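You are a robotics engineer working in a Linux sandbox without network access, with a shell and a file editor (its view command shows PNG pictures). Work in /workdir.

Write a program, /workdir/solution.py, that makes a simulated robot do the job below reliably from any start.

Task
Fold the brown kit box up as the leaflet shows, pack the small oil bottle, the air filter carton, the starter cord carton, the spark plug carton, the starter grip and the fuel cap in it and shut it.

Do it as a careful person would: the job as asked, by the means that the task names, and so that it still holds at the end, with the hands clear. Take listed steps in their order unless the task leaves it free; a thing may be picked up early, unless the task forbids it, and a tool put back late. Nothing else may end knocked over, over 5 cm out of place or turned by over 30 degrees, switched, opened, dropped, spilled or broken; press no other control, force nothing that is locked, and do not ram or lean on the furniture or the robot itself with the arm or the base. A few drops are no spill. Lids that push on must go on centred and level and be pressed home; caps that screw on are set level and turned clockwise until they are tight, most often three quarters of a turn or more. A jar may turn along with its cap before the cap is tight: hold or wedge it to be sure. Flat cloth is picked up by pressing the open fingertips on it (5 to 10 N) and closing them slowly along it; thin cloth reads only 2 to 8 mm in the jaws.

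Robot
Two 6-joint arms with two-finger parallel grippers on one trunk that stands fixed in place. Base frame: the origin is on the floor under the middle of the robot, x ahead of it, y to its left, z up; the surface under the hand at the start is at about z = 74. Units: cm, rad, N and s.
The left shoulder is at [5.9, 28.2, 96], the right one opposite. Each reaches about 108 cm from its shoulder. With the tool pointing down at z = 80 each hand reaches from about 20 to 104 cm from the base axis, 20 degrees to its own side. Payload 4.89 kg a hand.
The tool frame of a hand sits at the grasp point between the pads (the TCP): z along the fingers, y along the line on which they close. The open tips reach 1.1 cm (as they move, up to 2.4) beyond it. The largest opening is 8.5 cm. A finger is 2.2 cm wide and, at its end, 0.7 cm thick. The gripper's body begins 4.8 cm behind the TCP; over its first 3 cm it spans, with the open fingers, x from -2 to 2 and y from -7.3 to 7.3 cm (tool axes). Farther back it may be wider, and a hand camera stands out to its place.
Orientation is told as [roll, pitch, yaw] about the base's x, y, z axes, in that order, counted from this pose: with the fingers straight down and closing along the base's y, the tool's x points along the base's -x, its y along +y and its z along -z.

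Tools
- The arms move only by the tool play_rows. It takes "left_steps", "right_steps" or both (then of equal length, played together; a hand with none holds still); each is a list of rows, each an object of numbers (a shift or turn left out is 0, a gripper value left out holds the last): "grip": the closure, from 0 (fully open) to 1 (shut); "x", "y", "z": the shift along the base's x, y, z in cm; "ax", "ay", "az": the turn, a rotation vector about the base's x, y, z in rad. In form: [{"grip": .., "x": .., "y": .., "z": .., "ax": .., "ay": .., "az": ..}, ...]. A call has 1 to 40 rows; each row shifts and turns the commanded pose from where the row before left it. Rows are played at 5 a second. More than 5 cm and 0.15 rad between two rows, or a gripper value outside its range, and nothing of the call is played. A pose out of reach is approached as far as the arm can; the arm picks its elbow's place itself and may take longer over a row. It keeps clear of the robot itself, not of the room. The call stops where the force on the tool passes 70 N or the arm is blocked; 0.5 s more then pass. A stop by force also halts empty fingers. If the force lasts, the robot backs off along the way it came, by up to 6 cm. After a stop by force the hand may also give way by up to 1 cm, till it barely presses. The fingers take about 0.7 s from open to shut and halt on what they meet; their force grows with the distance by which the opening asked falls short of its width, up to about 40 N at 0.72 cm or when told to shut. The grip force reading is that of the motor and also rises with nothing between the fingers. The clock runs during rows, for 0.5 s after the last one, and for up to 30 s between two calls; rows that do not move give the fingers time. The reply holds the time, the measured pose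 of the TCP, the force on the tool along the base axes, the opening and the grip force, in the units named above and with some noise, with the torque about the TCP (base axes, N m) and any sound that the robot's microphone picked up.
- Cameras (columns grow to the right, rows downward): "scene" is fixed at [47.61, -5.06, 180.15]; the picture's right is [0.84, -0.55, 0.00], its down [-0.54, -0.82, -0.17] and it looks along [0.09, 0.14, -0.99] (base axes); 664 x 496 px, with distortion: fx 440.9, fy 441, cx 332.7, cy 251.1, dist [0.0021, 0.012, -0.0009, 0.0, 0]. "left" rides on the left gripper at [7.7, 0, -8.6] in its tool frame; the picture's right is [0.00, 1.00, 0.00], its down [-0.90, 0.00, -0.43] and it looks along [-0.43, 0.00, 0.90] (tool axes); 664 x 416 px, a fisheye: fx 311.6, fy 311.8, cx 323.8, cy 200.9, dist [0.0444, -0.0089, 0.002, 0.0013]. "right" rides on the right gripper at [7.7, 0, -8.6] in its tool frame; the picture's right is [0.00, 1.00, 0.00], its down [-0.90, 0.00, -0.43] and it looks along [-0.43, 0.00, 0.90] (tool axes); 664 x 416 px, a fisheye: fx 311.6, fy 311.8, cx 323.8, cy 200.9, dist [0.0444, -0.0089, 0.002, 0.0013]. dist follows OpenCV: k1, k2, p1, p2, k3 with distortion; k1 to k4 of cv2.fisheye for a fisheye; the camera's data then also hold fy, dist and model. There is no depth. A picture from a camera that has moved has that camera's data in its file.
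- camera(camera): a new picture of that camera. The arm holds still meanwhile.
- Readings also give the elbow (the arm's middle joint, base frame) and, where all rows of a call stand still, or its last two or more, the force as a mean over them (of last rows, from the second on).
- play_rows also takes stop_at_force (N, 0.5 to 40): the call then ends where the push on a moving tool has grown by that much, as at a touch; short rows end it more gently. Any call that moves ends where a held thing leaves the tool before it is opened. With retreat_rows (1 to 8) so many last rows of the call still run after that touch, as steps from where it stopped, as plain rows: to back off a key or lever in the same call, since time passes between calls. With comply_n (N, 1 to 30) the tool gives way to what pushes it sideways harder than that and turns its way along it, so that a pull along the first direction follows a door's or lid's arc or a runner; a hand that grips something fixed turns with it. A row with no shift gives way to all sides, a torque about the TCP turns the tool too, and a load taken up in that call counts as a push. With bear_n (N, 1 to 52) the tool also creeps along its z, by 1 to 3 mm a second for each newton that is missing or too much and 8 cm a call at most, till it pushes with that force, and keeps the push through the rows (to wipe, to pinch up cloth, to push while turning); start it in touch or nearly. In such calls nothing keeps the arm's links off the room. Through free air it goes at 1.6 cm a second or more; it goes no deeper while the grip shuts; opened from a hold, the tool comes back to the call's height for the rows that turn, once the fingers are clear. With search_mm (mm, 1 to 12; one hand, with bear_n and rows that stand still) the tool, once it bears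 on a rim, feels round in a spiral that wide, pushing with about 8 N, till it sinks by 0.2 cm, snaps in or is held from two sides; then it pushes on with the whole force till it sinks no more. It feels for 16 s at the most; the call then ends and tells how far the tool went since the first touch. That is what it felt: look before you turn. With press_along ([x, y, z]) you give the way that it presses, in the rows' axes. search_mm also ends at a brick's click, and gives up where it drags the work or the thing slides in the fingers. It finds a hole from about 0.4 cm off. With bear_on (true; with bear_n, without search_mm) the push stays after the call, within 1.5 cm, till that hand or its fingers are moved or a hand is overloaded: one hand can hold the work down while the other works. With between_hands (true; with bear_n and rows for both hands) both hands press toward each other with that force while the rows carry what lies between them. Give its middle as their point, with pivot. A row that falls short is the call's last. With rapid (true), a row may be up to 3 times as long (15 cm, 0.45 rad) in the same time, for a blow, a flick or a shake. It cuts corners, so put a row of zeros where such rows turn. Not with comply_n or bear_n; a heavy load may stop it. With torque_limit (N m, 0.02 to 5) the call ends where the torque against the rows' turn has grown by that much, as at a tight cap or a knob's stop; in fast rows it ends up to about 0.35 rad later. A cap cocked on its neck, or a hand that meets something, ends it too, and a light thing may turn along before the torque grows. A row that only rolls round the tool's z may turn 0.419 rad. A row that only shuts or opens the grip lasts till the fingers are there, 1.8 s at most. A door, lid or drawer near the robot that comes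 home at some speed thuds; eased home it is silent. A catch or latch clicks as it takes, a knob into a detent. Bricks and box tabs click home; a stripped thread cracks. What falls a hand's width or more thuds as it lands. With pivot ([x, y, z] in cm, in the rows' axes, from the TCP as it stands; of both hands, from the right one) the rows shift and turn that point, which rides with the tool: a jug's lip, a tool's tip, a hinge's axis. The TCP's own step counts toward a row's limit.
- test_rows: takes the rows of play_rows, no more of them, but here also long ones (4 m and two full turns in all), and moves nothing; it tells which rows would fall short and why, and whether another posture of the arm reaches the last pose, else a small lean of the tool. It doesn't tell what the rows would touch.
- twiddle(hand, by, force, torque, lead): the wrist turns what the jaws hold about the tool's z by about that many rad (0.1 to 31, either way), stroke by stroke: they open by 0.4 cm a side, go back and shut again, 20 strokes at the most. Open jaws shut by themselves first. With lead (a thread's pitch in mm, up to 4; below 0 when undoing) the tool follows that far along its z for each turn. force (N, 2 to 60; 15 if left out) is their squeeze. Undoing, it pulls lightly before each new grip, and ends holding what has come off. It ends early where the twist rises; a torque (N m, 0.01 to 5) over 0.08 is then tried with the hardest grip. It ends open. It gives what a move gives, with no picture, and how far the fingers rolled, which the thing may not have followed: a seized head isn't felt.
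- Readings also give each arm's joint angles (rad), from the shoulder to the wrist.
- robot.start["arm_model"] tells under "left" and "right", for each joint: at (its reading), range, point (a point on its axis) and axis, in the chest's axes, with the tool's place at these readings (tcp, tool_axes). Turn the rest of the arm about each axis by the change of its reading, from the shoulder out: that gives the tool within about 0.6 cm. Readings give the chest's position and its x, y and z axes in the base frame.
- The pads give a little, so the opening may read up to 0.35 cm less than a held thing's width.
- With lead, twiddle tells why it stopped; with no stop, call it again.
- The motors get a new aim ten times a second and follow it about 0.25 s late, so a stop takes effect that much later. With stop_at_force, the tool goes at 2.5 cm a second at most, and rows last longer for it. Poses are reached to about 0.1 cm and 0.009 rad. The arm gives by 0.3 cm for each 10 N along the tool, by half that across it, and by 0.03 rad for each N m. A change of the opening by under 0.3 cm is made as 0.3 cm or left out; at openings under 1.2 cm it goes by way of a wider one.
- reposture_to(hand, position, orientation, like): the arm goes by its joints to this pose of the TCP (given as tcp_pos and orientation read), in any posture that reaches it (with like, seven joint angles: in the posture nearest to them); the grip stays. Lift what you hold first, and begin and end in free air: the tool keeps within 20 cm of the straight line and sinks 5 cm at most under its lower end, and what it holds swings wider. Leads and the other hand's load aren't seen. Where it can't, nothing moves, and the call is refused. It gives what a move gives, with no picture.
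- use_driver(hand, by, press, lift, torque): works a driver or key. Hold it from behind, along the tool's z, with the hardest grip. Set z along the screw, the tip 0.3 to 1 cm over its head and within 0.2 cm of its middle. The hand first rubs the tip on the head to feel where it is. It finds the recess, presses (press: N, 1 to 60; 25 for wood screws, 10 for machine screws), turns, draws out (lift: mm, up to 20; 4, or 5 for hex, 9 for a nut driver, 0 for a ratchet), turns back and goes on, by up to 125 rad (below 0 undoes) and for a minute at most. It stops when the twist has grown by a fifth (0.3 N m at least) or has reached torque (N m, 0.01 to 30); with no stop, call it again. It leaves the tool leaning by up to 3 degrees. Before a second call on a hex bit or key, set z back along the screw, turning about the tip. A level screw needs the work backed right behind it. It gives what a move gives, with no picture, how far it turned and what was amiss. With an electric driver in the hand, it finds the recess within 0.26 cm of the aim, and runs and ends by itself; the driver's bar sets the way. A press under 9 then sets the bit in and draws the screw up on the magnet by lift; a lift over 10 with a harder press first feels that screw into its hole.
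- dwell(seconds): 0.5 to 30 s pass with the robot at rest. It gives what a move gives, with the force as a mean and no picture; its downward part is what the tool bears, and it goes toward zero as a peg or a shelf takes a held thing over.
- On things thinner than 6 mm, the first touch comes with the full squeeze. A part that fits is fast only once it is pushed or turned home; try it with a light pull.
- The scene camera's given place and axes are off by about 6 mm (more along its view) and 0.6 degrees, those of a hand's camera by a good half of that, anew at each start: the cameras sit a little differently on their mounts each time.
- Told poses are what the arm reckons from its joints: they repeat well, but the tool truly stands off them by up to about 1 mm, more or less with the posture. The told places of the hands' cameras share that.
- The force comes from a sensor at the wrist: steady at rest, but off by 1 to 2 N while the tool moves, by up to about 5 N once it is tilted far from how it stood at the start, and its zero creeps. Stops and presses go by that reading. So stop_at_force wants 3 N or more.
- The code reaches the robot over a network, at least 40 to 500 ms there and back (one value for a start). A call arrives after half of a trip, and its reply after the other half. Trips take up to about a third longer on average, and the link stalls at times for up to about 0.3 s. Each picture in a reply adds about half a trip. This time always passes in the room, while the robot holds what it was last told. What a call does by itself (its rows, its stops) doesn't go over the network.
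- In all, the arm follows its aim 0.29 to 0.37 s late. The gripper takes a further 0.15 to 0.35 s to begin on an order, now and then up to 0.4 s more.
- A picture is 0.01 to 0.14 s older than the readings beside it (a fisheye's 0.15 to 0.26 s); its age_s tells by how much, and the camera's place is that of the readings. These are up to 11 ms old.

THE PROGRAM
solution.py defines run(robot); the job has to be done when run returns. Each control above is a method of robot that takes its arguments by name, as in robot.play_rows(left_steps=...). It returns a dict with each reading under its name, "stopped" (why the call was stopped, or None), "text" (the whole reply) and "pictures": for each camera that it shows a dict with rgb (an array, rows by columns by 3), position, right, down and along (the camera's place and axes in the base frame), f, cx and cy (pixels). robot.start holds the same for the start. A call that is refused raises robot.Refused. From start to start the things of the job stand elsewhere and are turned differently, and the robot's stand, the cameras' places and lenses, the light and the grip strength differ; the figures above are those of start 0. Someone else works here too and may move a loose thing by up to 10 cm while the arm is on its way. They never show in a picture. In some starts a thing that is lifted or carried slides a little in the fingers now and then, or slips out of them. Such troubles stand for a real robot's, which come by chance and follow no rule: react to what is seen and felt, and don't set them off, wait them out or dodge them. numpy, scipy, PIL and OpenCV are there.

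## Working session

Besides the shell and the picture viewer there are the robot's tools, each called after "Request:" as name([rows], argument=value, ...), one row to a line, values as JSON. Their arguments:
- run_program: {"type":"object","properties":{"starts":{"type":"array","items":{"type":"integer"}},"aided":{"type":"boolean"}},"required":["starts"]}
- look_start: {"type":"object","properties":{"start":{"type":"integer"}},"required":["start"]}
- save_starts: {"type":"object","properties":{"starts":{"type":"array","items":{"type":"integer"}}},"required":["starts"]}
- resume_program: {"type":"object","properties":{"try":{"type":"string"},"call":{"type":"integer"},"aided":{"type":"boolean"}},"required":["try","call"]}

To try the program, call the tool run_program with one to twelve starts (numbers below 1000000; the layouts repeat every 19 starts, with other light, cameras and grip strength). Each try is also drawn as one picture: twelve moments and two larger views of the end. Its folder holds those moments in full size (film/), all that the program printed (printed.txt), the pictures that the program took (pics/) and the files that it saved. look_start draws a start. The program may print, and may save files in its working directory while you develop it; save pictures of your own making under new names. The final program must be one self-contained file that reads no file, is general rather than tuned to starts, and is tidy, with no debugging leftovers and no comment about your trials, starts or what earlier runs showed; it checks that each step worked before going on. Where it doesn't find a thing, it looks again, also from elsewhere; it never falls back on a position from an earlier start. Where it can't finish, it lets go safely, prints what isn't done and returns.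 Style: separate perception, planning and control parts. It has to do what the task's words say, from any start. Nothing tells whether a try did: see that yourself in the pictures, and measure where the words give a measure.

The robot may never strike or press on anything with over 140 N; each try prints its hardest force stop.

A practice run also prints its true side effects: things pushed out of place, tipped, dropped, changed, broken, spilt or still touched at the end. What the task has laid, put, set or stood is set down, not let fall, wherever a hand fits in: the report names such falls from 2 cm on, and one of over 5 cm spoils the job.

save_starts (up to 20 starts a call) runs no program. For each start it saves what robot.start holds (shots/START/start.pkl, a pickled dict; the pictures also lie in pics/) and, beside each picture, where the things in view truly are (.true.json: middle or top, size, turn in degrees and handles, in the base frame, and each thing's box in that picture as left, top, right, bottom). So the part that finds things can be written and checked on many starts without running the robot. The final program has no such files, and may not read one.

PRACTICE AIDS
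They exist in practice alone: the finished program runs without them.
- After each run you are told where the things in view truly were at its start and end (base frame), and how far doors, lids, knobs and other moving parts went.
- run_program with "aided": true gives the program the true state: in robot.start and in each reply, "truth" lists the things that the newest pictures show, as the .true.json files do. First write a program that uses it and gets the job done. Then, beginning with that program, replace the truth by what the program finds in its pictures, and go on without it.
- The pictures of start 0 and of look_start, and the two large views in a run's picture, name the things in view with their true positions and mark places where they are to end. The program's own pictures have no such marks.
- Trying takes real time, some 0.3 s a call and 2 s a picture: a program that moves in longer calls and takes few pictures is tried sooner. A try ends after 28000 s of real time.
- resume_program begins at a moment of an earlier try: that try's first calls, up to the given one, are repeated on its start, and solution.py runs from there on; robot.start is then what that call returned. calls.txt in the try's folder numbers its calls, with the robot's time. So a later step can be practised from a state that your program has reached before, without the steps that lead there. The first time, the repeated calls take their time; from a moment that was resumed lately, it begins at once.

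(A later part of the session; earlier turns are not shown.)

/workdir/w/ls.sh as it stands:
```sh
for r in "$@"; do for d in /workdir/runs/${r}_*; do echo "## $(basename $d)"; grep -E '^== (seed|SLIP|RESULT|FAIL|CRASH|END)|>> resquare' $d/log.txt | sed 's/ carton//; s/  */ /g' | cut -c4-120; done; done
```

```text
truly, at the start (base frame, cm): brown kit box middle [68.8, 8.1, 74.1], turned -176.0 degrees; small oil bottle middle [52.2, -22.7, 75.0], turned 149.0 degrees; brown kit box inside top [68.8, 8.0, 74.3], turned -176.0 degrees; air filter carton middle [66.3, 44.5, 75.0], turned 85.0 degrees; starter cord carton middle [68.0, 34.6, 75.0], turned 164.0 degrees; spark plug carton middle [53.7, 37.6, 75.1], turned 40.0 degrees; starter grip middle [59.1, -34.7, 74.9], turned 82.0 degrees; fuel cap middle [86.4, -24.9, 75.0], turned 152.0 degrees; brown kit box inner wall middle [67.7, 24.6, 74.1], turned to -0.0 degrees (shut 90.0, open 0.0); brown kit box wall top middle [67.9, 21.7, 74.1], turned to -0.0 degrees (shut 90.0, open 0.0); brown kit box right lid wing middle [58.1, -13.9, 74.1], turned to 0.0 degrees (shut 90.0, open 0.0); brown kit box front wall middle [68.1, 18.8, 74.1], turned to -0.0 degrees (shut 90.0, open 0.0); brown kit box right front ear middle [54.9, 18.0, 74.1], turned to -0.0 degrees (shut 90.0, open 0.0); brown kit box left front ear middle [81.2, 19.8, 74.1], turned to -0.0 degrees (shut 90.0, open 0.0); brown kit box right back ear middle [56.3, -3.4, 74.1], turned to 0.0 degrees (shut 90.0, open 0.0); brown kit box lid flap middle [70.9, -22.5, 74.1], turned to 0.0 degrees (shut 90.0, open 0.0)
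truly, at the end (base frame, cm): brown kit box middle [58.1, 7.9, 74.1], turned -179.0 degrees; small oil bottle middle [61.5, 3.6, 75.3], turned -178.0 degrees; brown kit box inside top [58.1, 7.8, 74.3], turned -179.0 degrees; air filter carton middle [52.0, 5.1, 75.3], turned -179.0 degrees; starter cord carton middle [64.0, 10.8, 75.3], turned -90.0 degrees; spark plug carton middle [56.5, 10.1, 75.4], turned -89.0 degrees; starter grip middle [67.6, 3.5, 75.8], turned 90.0 degrees; fuel cap middle [59.7, 10.2, 75.3], turned 25.0 degrees; brown kit box wall top middle [58.0, 15.8, 79.2], turned to 91.1 degrees (shut 90.0, open 0.0); brown kit box inner wall middle [58.0, 15.4, 76.7], turned to 88.1 degrees (shut 90.0, open 0.0); brown kit box front wall middle [58.0, 16.1, 76.7], turned to 89.4 degrees (shut 90.0, open 0.0); brown kit box left side middle [68.7, 8.0, 76.7], turned to 91.5 degrees (shut 90.0, open 0.0); brown kit box right front ear middle [50.3, 15.7, 76.7], turned to 89.6 degrees (shut 90.0, open 0.0); brown kit box left back ear middle [65.9, 0.1, 76.6], turned to 87.9 degrees (shut 90.0, open 0.0); brown kit box right side middle [47.4, 7.8, 76.7], turned to 89.5 degrees (shut 90.0, open 0.0); brown kit box right back ear middle [50.3, 0.0, 76.7], turned to 88.7 degrees (shut 90.0, open 0.0)
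truly, parts that move: brown kit box inner wall turns from 90 (shut) to 0 (open) degrees: -0 at the start, -0 to 109.5 on the way, 88.1 at the end; brown kit box wall top turns from 90 (shut) to 0 (open) degrees: -0 at the start, -0 to 97.5 on the way, 91.1 at the end; brown kit box right lid wing turns from 90 (shut) to 0 (open) degrees: 0 at the start, 0 to 163.3 on the way, 94.5 at the end; brown kit box front wall turns from 90 (shut) to 0 (open) degrees: -0 at the start, -0.1 to 90.5 on the way, 89.4 at the end; brown kit box right front ear turns from 90 (shut) to 0 (open) degrees: -0 at the start, -57.2 to 156.7 on the way, 89.6 at the end; brown kit box left front ear turns from 90 (shut) to 0 (open) degrees: -0 at the start, -54.8 to 158.3 on the way, 89.6 at the end; brown kit box right back ear turns from 90 (shut) to 0 (open) degrees: 0 at the start, -57.2 to 158.3 on the way, 88.7 at the end; brown kit box lid flap turns from 90 (shut) to 0 (open) degrees: 0 at the start, 0 to 56.3 on the way, 48.5 at the end
Stopped because dev end. Not done: packing, shutting the lid.

start 97: the program ran to its end; ended at 2015 s after 824 calls; force stops 0; side effects: kit grip was dropped, not set down; kit cap was dropped, not set down; starter grip was let fall 8 cm into its place; fuel cap was let fall 9 cm into its place; picture: runs/076_start97/film.png
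truly, at the start (base frame, cm): brown kit box middle [66.2, 12.3, 74.1], turned 145.0 degrees; small oil bottle middle [70.7, -21.9, 75.0], turned 117.0 degrees; brown kit box inside top [66.1, 12.1, 74.3], turned 145.0 degrees; air filter carton middle [79.7, 44.1, 75.0], turned -143.0 degrees; starter cord carton middle [58.0, 36.5, 75.0], turned -25.0 degrees; spark plug carton middle [50.0, 48.6, 75.1], turned -77.0 degrees; starter grip middle [91.0, -29.2, 74.9], turned -140.0 degrees; fuel cap middle [76.5, -33.9, 75.0], turned 28.0 degrees; brown kit box right front ear middle [61.4, 28.6, 74.1], turned to -0.0 degrees (shut 90.0, open 0.0); brown kit box inner wall middle [75.5, 25.8, 74.1], turned to -0.0 degrees (shut 90.0, open 0.0); brown kit box wall top middle [73.9, 23.5, 74.1], turned to -0.0 degrees (shut 90.0, open 0.0); brown kit box front wall middle [72.3, 21.1, 74.1], turned to -0.0 degrees (shut 90.0, open 0.0); brown kit box right side middle [55.3, 19.8, 74.1], turned to 0.0 degrees (shut 90.0, open 0.0); brown kit box left lid wing middle [64.1, -12.1, 74.1], turned to 0.0 degrees (shut 90.0, open 0.0); brown kit box left front ear middle [83.2, 13.6, 74.1], turned to -0.0 degrees (shut 90.0, open 0.0); brown kit box lid flap middle [48.8, -13.0, 74.1], turned to 0.0 degrees (shut 90.0, open 0.0)
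truly, at the end (base frame, cm): brown kit box middle [57.5, 8.0, 74.1], turned 180.0 degrees; small oil bottle middle [62.6, 4.7, 75.3], turned 0.0 degrees; brown kit box inside top [57.5, 7.8, 74.3], turned 180.0 degrees; air filter carton middle [51.6, 5.4, 75.3], turned 179.0 degrees; starter cord carton middle [64.1, 10.5, 75.3], turned -91.0 degrees; spark plug carton middle [56.4, 9.5, 75.4], turned -94.0 degrees; starter grip middle [69.4, -0.9, 75.5], turned -87.0 degrees; fuel cap middle [87.8, 5.4, 75.0], turned 4.0 degrees; brown kit box lid flap middle [57.5, -17.2, 87.9], turned to 49.0 degrees (shut 90.0, open 0.0); brown kit box lid middle [57.5, -10.7, 81.4], turned to -0.3 degrees (shut 90.0, open 0.0); brown kit box left lid wing middle [67.8, -9.8, 83.2], turned to 87.9 degrees (shut 90.0, open 0.0); brown kit box right lid wing middle [47.5, -9.8, 83.2], turned to 95.8 degrees (shut 90.0, open 0.0); brown kit box wall top middle [57.5, 15.8, 79.3], turned to 85.3 degrees (shut 90.0, open 0.0); brown kit box inner wall middle [57.5, 15.4, 76.8], turned to 93.9 degrees (shut 90.0, open 0.0); brown kit box front wall middle [57.5, 16.2, 76.7], turned to 89.5 degrees (shut 90.0, open 0.0); brown kit box back wall middle [57.5, -2.3, 75.6], turned to 35.0 degrees (shut 90.0, open 0.0)
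truly, parts that move: brown kit box right front ear turns from 90 (shut) to 0 (open) degrees: -0 at the start, -49.3 to 156.8 on the way, 89.6 at the end; brown kit box inner wall turns from 90 (shut) to 0 (open) degrees: -0 at the start, -0.8 to 109.8 on the way, 93.9 at the end; brown kit box wall top turns from 90 (shut) to 0 (open) degrees: -0 at the start, -0 to 97.6 on the way, 85.3 at the end; brown kit box front wall turns from 90 (shut) to 0 (open) degrees: -0 at the start, -0.1 to 90.5 on the way, 89.5 at the end; brown kit box right side turns from 90 (shut) to 0 (open) degrees: 0 at the start, 0 to 152.3 on the way, 89.1 at the end; brown kit box left lid wing turns from 90 (shut) to 0 (open) degrees: 0 at the start, 0 to 165.5 on the way, 87.9 at the end; brown kit box left front ear turns from 90 (shut) to 0 (open) degrees: -0 at the start, -44.1 to 159.4 on the way, 89.6 at the end; brown kit box lid flap turns from 90 (shut) to 0 (open) degrees: 0 at the start, 0 to 56.5 on the way, 49 at the end
Stopped because dev end. Not done: packing, shutting the lid.

start 98: the program ran to its end; ended at 1747 s after 802 calls; force stops 0; side effects: kit oil was dropped, not set down; kit grip was dropped, not set down; small oil bottle was let fall 9 cm into its place; starter grip was let fall 7 cm into its place; picture: runs/076_start98/film.png
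truly, at the start (base frame, cm): brown kit box middle [63.8, 0.4, 74.1], turned 175.0 degrees; small oil bottle middle [67.3, -43.8, 75.0], turned -121.0 degrees; brown kit box inside top [63.8, 0.2, 74.3], turned 175.0 degrees; air filter carton middle [61.5, 29.9, 75.0], turned -140.0 degrees; starter cord carton middle [76.8, 22.8, 75.0], turned 122.0 degrees; spark plug carton middle [50.1, 30.6, 75.1], turned 68.0 degrees; starter grip middle [83.0, -34.8, 74.9], turned 67.0 degrees; fuel cap middle [51.3, -42.6, 75.0], turned -44.0 degrees; brown kit box inner wall middle [65.2, 16.8, 74.1], turned to -0.0 degrees (shut 90.0, open 0.0); brown kit box wall top middle [65.0, 14.0, 74.1], turned to -0.0 degrees (shut 90.0, open 0.0); brown kit box lid flap middle [61.1, -30.2, 74.1], turned to 0.0 degrees (shut 90.0, open 0.0); brown kit box lid middle [61.9, -20.4, 74.1], turned to 0.0 degrees (shut 90.0, open 0.0); brown kit box right front ear middle [51.6, 12.3, 74.1], turned to -0.0 degrees (shut 90.0, open 0.0); brown kit box front wall middle [64.7, 11.1, 74.1], turned to -0.0 degrees (shut 90.0, open 0.0); brown kit box left lid wing middle [74.0, -21.8, 74.1], turned to 0.0 degrees (shut 90.0, open 0.0); brown kit box back wall middle [62.8, -10.3, 74.1], turned to -0.0 degrees (shut 90.0, open 0.0)
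truly, at the end (base frame, cm): brown kit box middle [58.6, 0.4, 74.1], turned 177.0 degrees; small oil bottle middle [63.1, -3.3, 75.3], turned -170.0 degrees; brown kit box inside top [58.6, 0.2, 74.3], turned 177.0 degrees; air filter carton middle [55.1, -4.9, 75.3], turned 178.0 degrees; starter cord carton middle [64.8, 2.8, 75.3], turned -93.0 degrees; spark plug carton middle [60.5, 3.2, 75.4], turned -71.0 degrees; starter grip middle [58.3, 2.0, 75.8], turned 110.0 degrees; fuel cap middle [75.9, 21.4, 75.0], turned -72.0 degrees; brown kit box lid flap middle [57.4, -25.0, 87.6], turned to 48.6 degrees (shut 90.0, open 0.0); brown kit box lid middle [57.7, -18.4, 81.3], turned to -0.6 degrees (shut 90.0, open 0.0); brown kit box left lid wing middle [67.7, -18.1, 83.1], turned to 96.5 degrees (shut 90.0, open 0.0); brown kit box right lid wing middle [47.7, -17.1, 83.1], turned to 93.7 degrees (shut 90.0, open 0.0); brown kit box wall top middle [59.0, 8.2, 79.3], turned to 89.5 degrees (shut 90.0, open 0.0); brown kit box inner wall middle [59.0, 7.8, 76.8], turned to 89.7 degrees (shut 90.0, open 0.0); brown kit box front wall middle [59.0, 8.6, 76.7], turned to 89.4 degrees (shut 90.0, open 0.0); brown kit box back wall middle [58.1, -9.9, 75.6], turned to 34.2 degrees (shut 90.0, open 0.0)
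truly, parts that move: brown kit box inner wall turns from 90 (shut) to 0 (open) degrees: -0 at the start, -0 to 109.9 on the way, 89.7 at the end; brown kit box wall top turns from 90 (shut) to 0 (open) degrees: -0 at the start, -0 to 97.4 on the way, 89.5 at the end; brown kit box lid flap turns from 90 (shut) to 0 (open) degrees: 0 at the start, 0 to 56.6 on the way, 48.6 at the end; brown kit box lid turns from 90 (shut) to 0 (open) degrees: 0 at the start, -0.6 to 0.2 on the way, -0.6 at the end; brown kit box right front ear turns from 90 (shut) to 0 (open) degrees: -0 at the start, -55 to 158.3 on the way, 89.6 at the end; brown kit box front wall turns from 90 (shut) to 0 (open) degrees: -0 at the start, -0 to 90.5 on the way, 89.4 at the end; brown kit box left lid wing turns from 90 (shut) to 0 (open) degrees: 0 at the start, 0 to 167.3 on the way, 96.5 at the end; brown kit box back wall turns from 90 (shut) to 0 (open) degrees: -0 at the start, -0.1 to 87.1 on the way, 34.2 at the end
Stopped because dev end. Not done: packing, shutting the lid.
```

```bash
cd /workdir; sh w/ls.sh 076 | grep -v '^seed' | sed 's/ call [0-9]*//' | awk '/^SLIP/{printf "%s -> ", $0; next} {print}' | sed 's/SLIP //; s/RESULT [a-z]* [a-z]* //' | cut -c1-130
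```

```text
## 076_start87
oil bottle [-20.41 4.23 1. ] 50 180 -> ok 114 s [-4.56 3.03 1.3 ] 180
air filter [ 1.26 -12.04 1. ] -28 0 -> ok 152 s [5.99 2.59 1.3 ] 0
starter cord [ -8.24 -11.37 3.4 ] -59 51 -> ok 179 s [-6.01 -2.85 1.3 ] 0
spark plug [ -2.39 -12.38 1.1 ] -56 0 -> ok 99 s [ 1.61 -2.08 1.4 ] 0
starter grip [ 2.01 -1.48 3.4 ] -77 0 -> FAILED the hand that should hold the box down meets nothing 504 s [ 0.87 -1. 1.2 ] 0
fuel cap [-16.72 6.89 1. ] -73 0 -> FAILED the fuel cap is not packed 538 s [-16.48 6.32 1.1 ] 0
FAIL pack Trouble('dev end') rlw=94 lfe=90 lid=-1 rbe=88 lf=49 iw=90 wt=89 bw=34 box=(53.7, -1.0, 74.1, -179.0, 0) ll
END t 2012 rlw=94 lfe=90 lid=-1 rbe=88 lf=49 iw=90 wt=89 bw=34 box=(53.7, -1.0, 74.1, -179.0, 0) llw=96 fw=89 rs=89 r
## 076_start88
oil bottle [-2.05 3.68 1.3 ] -7 180 -> ok 176 s [-4.98 2.97 1.3 ] 180
air filter [ 2.97 -4.58 1.3 ] 3 0 -> ok 164 s [5.99 2.67 1.3 ] 0
starter cord [-5.84 -2.58 1.3 ] 85 0 -> ok 39 s [-5.84 -2.55 1.3 ] 0
spark plug [ 0.4 -12.28 3.5 ] 83 90 -> ok 154 s [ 1.58 -2.21 1.4 ] 90
starter grip [-17.4 22.39 0.9 ] 68 0 -> FAILED a part lies where no fingers get at it 99 s [-17.38 22.5 0.9 ] 0
fuel cap [1.02 5.8 2.3 ] -41 92 -> ok 105 s [1.06 4.2 1.4 ] 167
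FAIL pack Trouble('dev end') lf=49 iw=90 wt=90 llw=97 fw=89 rlw=95 bw=34 box=(53.3, 6.6, 74.1, -180.0, 0) ls=90 lfe=9
END t 1120 lf=49 iw=90 wt=90 llw=97 fw=89 rlw=95 bw=34 box=(53.3, 6.6, 74.1, -180.0, 0) ls=90 lfe=90 lbe=88 rfe=90 rs
## 076_start89
oil bottle [-17.35 9.1 1. ] -84 180 -> ok 114 s [-4.95 2.97 1.3 ] 180
air filter [ -0.01 -10.63 1. ] 0 0 -> ok 154 s [6.04 2.64 1.3 ] 0
starter cord [-6.12 -0.4 2.7 ] 89 153 -> ok 138 s [-5.97 -2.72 1.3 ] 180
spark plug [ 1.13 -3.06 1.4 ] 88 0 -> ok 84 s [ 1.73 -2.05 1.4 ] 0
starter grip [-19.74 4.58 0.9 ] 90 0 -> ok 108 s [ 6.12 -3.16 1.2 ] 0
fuel cap [-16.66 3.11 1.1 ] 19 164 -> ok 109 s [-1.78 -2.18 1.4 ] 164
END t 1123 lf=88 lid=92 llw=96 iw=90 rlw=95 bw=89 wt=90 lbe=90 box=(52.6, 7.7, 74.1, -179.0, 0) lfe=90 fw=89 ls=89 rf
## 076_start90
oil bottle [-15.72 3.57 1.8 ] -3 90 -> FAILED the oil bottle could not be made out 296 s [-15.71 3.57 1.8 ] 90
air filter [ -1.13 -11.84 1. ] -40 0 -> ok 202 s [6. 2.65 1.3 ] 0
starter cord [-7.8 -0.33 1.3 ] -75 180 -> ok 139 s [-5.96 -2.84 1.3 ] 180
spark plug [ 4.18 -15.15 1.1 ] -39 0 -> ok 103 s [ 1.64 -2.25 1.4 ] 0
starter grip [-4.56 4.74 1.2 ] -84 180 -> ok 190 s [ 6.04 -3.08 1.2 ] 180
fuel cap [-5.98 -0.13 3.3 ] 80 0 -> ok 156 s [-2.07 -2.25 1.3 ] 0
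FAIL pack Trouble('dev end') lf=48 rlw=94 iw=90 wt=90 fw=89 rbe=89 rfe=90 box=(62.9, 7.7, 74.1, -178.0, 0) lfe=90 rs=
END t 1444 lf=48 rlw=94 iw=90 wt=90 fw=89 rbe=89 rfe=90 box=(62.9, 7.7, 74.1, -178.0, 0) lfe=90 rs=89 ls=89 bw=35 llw
## 076_start91
oil bottle [-5.67 3.77 1.3 ] 1 0 -> ok 131 s [-4.65 2.97 1.3 ] 0
air filter [ 6.92 -0.83 1.3 ] -10 180 -> ok 137 s [6.35 2.62 1.3 ] 180
starter cord [-5.91 -3.46 1.3 ] -90 0 -> ok 125 s [-5.92 -2.98 1.3 ] 0
spark plug [-0.5 0.28 2.5 ] -89 163 -> ok 156 s [ 1.6 -2.03 1.4 ] 180
starter grip [-13.45 6.26 0.9 ] -76 0 -> ok 262 s [ 6.04 -3.16 1.2 ] 0
fuel cap [-1.75 0.46 2.3 ] -6 92 -> ok 61 s [-1.76 0.53 2.3 ] 92
END t 1289 lid=93 bw=88 rlw=96 rbe=89 lf=86 iw=88 wt=91 llw=96 box=(48.0, 0.0, 74.1, -180.0, 0) lbe=89 lfe=90 fw=89 r
## 076_start92
oil bottle [ -5.64 -11.65 1. ] 15 0 -> ok 187 s [-4.66 2.94 1.3 ] 0
air filter [3.94 3.08 1.3 ] 0 0 -> ok 123 s [6.24 2.59 1.3 ] 0
starter cord [-16.67 3.77 1. ] 89 180 -> ok 97 s [-5.98 -2.95 1.3 ] 180
spark plug [ 2.21 -2.48 1.4 ] 90 0 -> ok 37 s [ 2.21 -2.5 1.4 ] 0
starter grip [ 0.06 -22.22 0.9 ] 41 0 -> ok 100 s [ 6.03 -3.25 1.2 ] 0
fuel cap [ -9.59 -14.17 1. ] 83 0 -> ok 96 s [-1.86 -2.25 1.3 ] 0
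END t 1052 lf=87 rlw=94 lid=92 ls=89 rbe=90 lfe=90 llw=93 bw=88 box=(62.9, -7.3, 74.1, 0.0, 0) wt=91 fw=89 iw=88 rfe=
## 076_start93
oil bottle [-13.76 5.81 4. ] -78 90 -> FAILED the oil bottle was not found 96 s [-13.89 5.7 4. ] 90
air filter [ 3.43 -0.73 1.3 ] -21 180 -> ok 92 s [6.22 2.71 1.3 ] 180
starter cord [-5.98 -2.78 1.3 ] 87 0 -> ok 42 s [-5.94 -2.83 1.3 ] 0
spark plug [ -4.84 -13.03 1.1 ] -78 0 -> ok 110 s [ 1.64 -2.11 1.4 ] 0
starter grip [-0.56 0.79 1.8 ] 86 90 -> ok 196 s [ 6.06 -3.19 1.8 ] 90
fuel cap [-8.23 5.64 2.3 ] -63 92 -> FAILED stopped in row 8 (right hand): the force on the tool passed its limit at 70 N (t 144 s
FAIL pack Trouble('dev end') iw=88 wt=91 rlw=95 fw=89 rbe=88 rfe=90 lfe=90 rs=89 box=(63.1, -0.3, 74.1, 180.0, 0) bw=
END t 1105 iw=88 wt=91 rlw=95 fw=89 rbe=88 rfe=90 lfe=90 rs=89 box=(63.1, -0.3, 74.1, 180.0, 0) bw=34 lf=49 llw=96 ls
## 076_start94
oil bottle [-15.53 6.73 1. ] -36 0 -> ok 161 s [-4.49 3.06 1.3 ] 0
air filter [5.17 0.47 1.3 ] -6 0 -> ok 84 s [5.91 2.59 1.3 ] 0
starter cord [ 0.95 -9.81 1.5 ] 1 90 -> ok 146 s [-5.96 -3.01 1.8 ] 90
spark plug [ 2.75 -3.21 1.4 ] -79 90 -> ok 216 s [ 1.85 -1.78 1.4 ] 90
starter grip [-6.14 1.46 4.1 ] -44 44 -> ok 410 s [ 6.14 -3.1 1.2 ] 0
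fuel cap [-16.13 6.19 1. ] 16 0 -> ok 104 s [-1.98 -2.38 1.3 ] 0
END t 1482 iw=89 wt=90 rfe=90 fw=89 lfe=90 box=(63.9, 6.8, 74.1, -180.0, 0) lf=90 lid=90 llw=95 rlw=94 rs=89 bw=90 ls
## 076_start95
oil bottle [-14.65 1.05 1.8 ] 86 90 -> FAIL pack Trouble('right hand out of reach, approached as far as the arm can: row 7 (row 7:
END t 534 rbe=88 iw=90 rlw=92 wt=90 rs=89 fw=89 lfe=90 bw=34 box=(63.0, 6.8, 74.1, -178.0, 0) ls=89 rfe=90 lf=48 llw=
## 076_start96
oil bottle [-15.47 1.72 1. ] -8 0 -> ok 135 s [-4.67 2.98 1.3 ] 0
air filter [6.23 2.79 1.3 ] 0 0 -> ok 47 s [6.25 2.78 1.3 ] 0
starter cord [-8.04 -0.3 2.7 ] -89 152 -> ok 270 s [-5.87 -2.83 1.3 ] 180
spark plug [ 4.79 -16.5 1.1 ] -9 0 -> ok 140 s [ 1.67 -2.21 1.4 ] 0
starter grip [-9.49 4.43 1.8 ] 90 90 -> FAILED the starter grip is not packed 510 s [-9.58 4.47 1.8 ] 90
fuel cap [-7.51 1.95 3.2 ] 64 136 -> ok 192 s [-1.76 -2.29 1.3 ] 180
FAIL pack Trouble('dev end') iw=88 wt=91 rlw=94 fw=89 rfe=90 lfe=90 rbe=89 lf=48 box=(58.1, 7.9, 74.1, -179.0, 0) rs=
END t 1710 iw=88 wt=91 rlw=94 fw=89 rfe=90 lfe=90 rbe=89 lf=48 box=(58.1, 7.9, 74.1, -179.0, 0) rs=90 bw=34 llw=97 ls
## 076_start97
oil bottle [-15.15 8.07 1. ] -27 0 -> ok 185 s [-4.63 2.99 1.3 ] 0
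air filter [ 3.18 -2.74 1.3 ] 8 0 -> ok 156 s [6.06 2.61 1.3 ] 0
starter cord [ -4.69 -12.21 1. ] -69 0 -> ok 112 s [-6.02 -2.88 1.3 ] 0
spark plug [ 1.84 -11.61 3.6 ] -90 45 -> ok 215 s [ 1.69 -2.06 1.4 ] 0
starter grip [-11.85 8. 1.5 ] -90 90 -> resquare [ 5.92 -5.78 0. -0.4 -6.41 0. ]
resquare [ 4.49 -6.54 0. -0.42 -6.91 0. ]
resquare [ 4.44 -6.57 0. -0.4 -6.94 0. ]
resquare [ 4. -6.5 0. 0.62 -6.67 0. ]
resquare [ 4.05 -6.12 0. 0.28 -6.34 0. ]
resquare [ 3.78 -6.94 0. -0.44 -7.22 0. ]
resquare [ 3.9 -6.12 0. 0.42 -6.31 0. ]
resquare [ 4.69 -6.59 0. -0.5 -7.01 0. ]
FAILED the starter grip could not be gripped 754 s [-11.83 8.81 1.5 ] 90
fuel cap [-30.14 2.53 1. ] 4 0 -> FAILED the fuel cap is out of reach 201 s [-30.11 2.51 1. ] 0
FAIL pack Trouble('dev end') rfe=90 iw=94 wt=85 fw=90 rs=89 llw=88 lfe=90 lf=49 box=(57.5, 8.0, 74.1, 180.0, 0) lbe=8
END t 2014 rfe=90 iw=94 wt=85 fw=90 rs=89 llw=88 lfe=90 lf=49 box=(57.5, 8.0, 74.1, 180.0, 0) lbe=88 rbe=89 ls=89 bw=
## 076_start98
oil bottle [-4.32 3.09 1.3 ] 4 0 -> ok 37 s [-4.51 2.94 1.3 ] 0
air filter [ 4.52 -3.24 1.3 ] 8 0 -> ok 131 s [5.94 2.61 1.3 ] 0
starter cord [ -7.02 -16.64 1. ] -82 180 -> ok 96 s [-6.01 -2.81 1.3 ] 180
spark plug [ 0.81 -16.36 1.1 ] 87 180 -> ok 109 s [ 1.58 -2.21 1.4 ] 180
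starter grip [ 5.39 -2.36 2.8 ] 87 91 -> FAILED the starter grip could not be gripped 563 s [ 0.13 -1.78 1.8 ] 90
fuel cap [-5.85 -2.25 3.3 ] -65 0 -> FAILED the fuel cap is not packed 485 s [-16.25 -21.89 1. ] 0
FAIL pack Trouble('dev end') iw=90 wt=90 lf=49 lid=-1 rfe=90 fw=89 llw=96 bw=34 box=(58.6, 0.4, 74.1, 177.0, 0) lbe=8
END t 1747 iw=90 wt=90 lf=49 lid=-1 rfe=90 fw=89 llw=96 bw=34 box=(58.6, 0.4, 74.1, 177.0, 0) lbe=88 rlw=94 rs=89 ls=
```

```bash
cd /workdir && ls && wc -l src/*.py && cat w/final.sh
```

```text
final_v1.py
final_v2.py
pics
runs
shots
solution.py
src
src_052
src_055
src_060
src_063
src_064
src_075
start0
w
   140 src/a_head.py
   268 src/b_see.py
   259 src/b_see2.py
   636 src/c_plan.py
   102 src/d_control.py
   113 src/dev.py
   695 src/e_job.py
  2213 total
cd /workdir; cat src/a_head.py src/b_*.py src/c_plan.py src/d_control.py src/e_*.py | grep -v '^ *\(DBG\|INHAND\)(' > solution.py
python - <<'P'
import ast,collections
s=open('/workdir/solution.py').read(); t=ast.parse(s); used=collections.Counter(); defs=[]
for n in ast.walk(t):
    if isinstance(n,ast.Name):
        if isinstance(n.ctx,ast.Load): used[n.id]+=1
        else: defs.append(n.id)
    elif isinstance(n,ast.Attribute):
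        if isinstance(n.ctx,ast.Load): used[n.attr]+=1
        else: defs.append(n.attr)
    elif isinstance(n,(ast.FunctionDef,ast.ClassDef)): defs.append(n.name)
    elif isinstance(n,ast.alias): defs.append((n.asname or n.name))
print('unused',sorted({d for d in defs if not used[d]}))
for f in ast.walk(t):
    if isinstance(f,ast.FunctionDef):
        L={n.id for n in ast.walk(f) if isinstance(n,ast.Name) and isinstance(n.ctx,ast.Load)}
        S={n.id for n in ast.walk(f) if isinstance(n,ast.Name) and isinstance(n.ctx,ast.Store)}|{a.arg for a in f.args.args}
        if S-L-{'_','self'}: print('local',f.name,S-L-{'_','self'})
print(len(s.splitlines()),'lines, widest',max(map(len,s.splitlines())), sum(len(l)>140 for l in s.splitlines()),'over 140')
P
```

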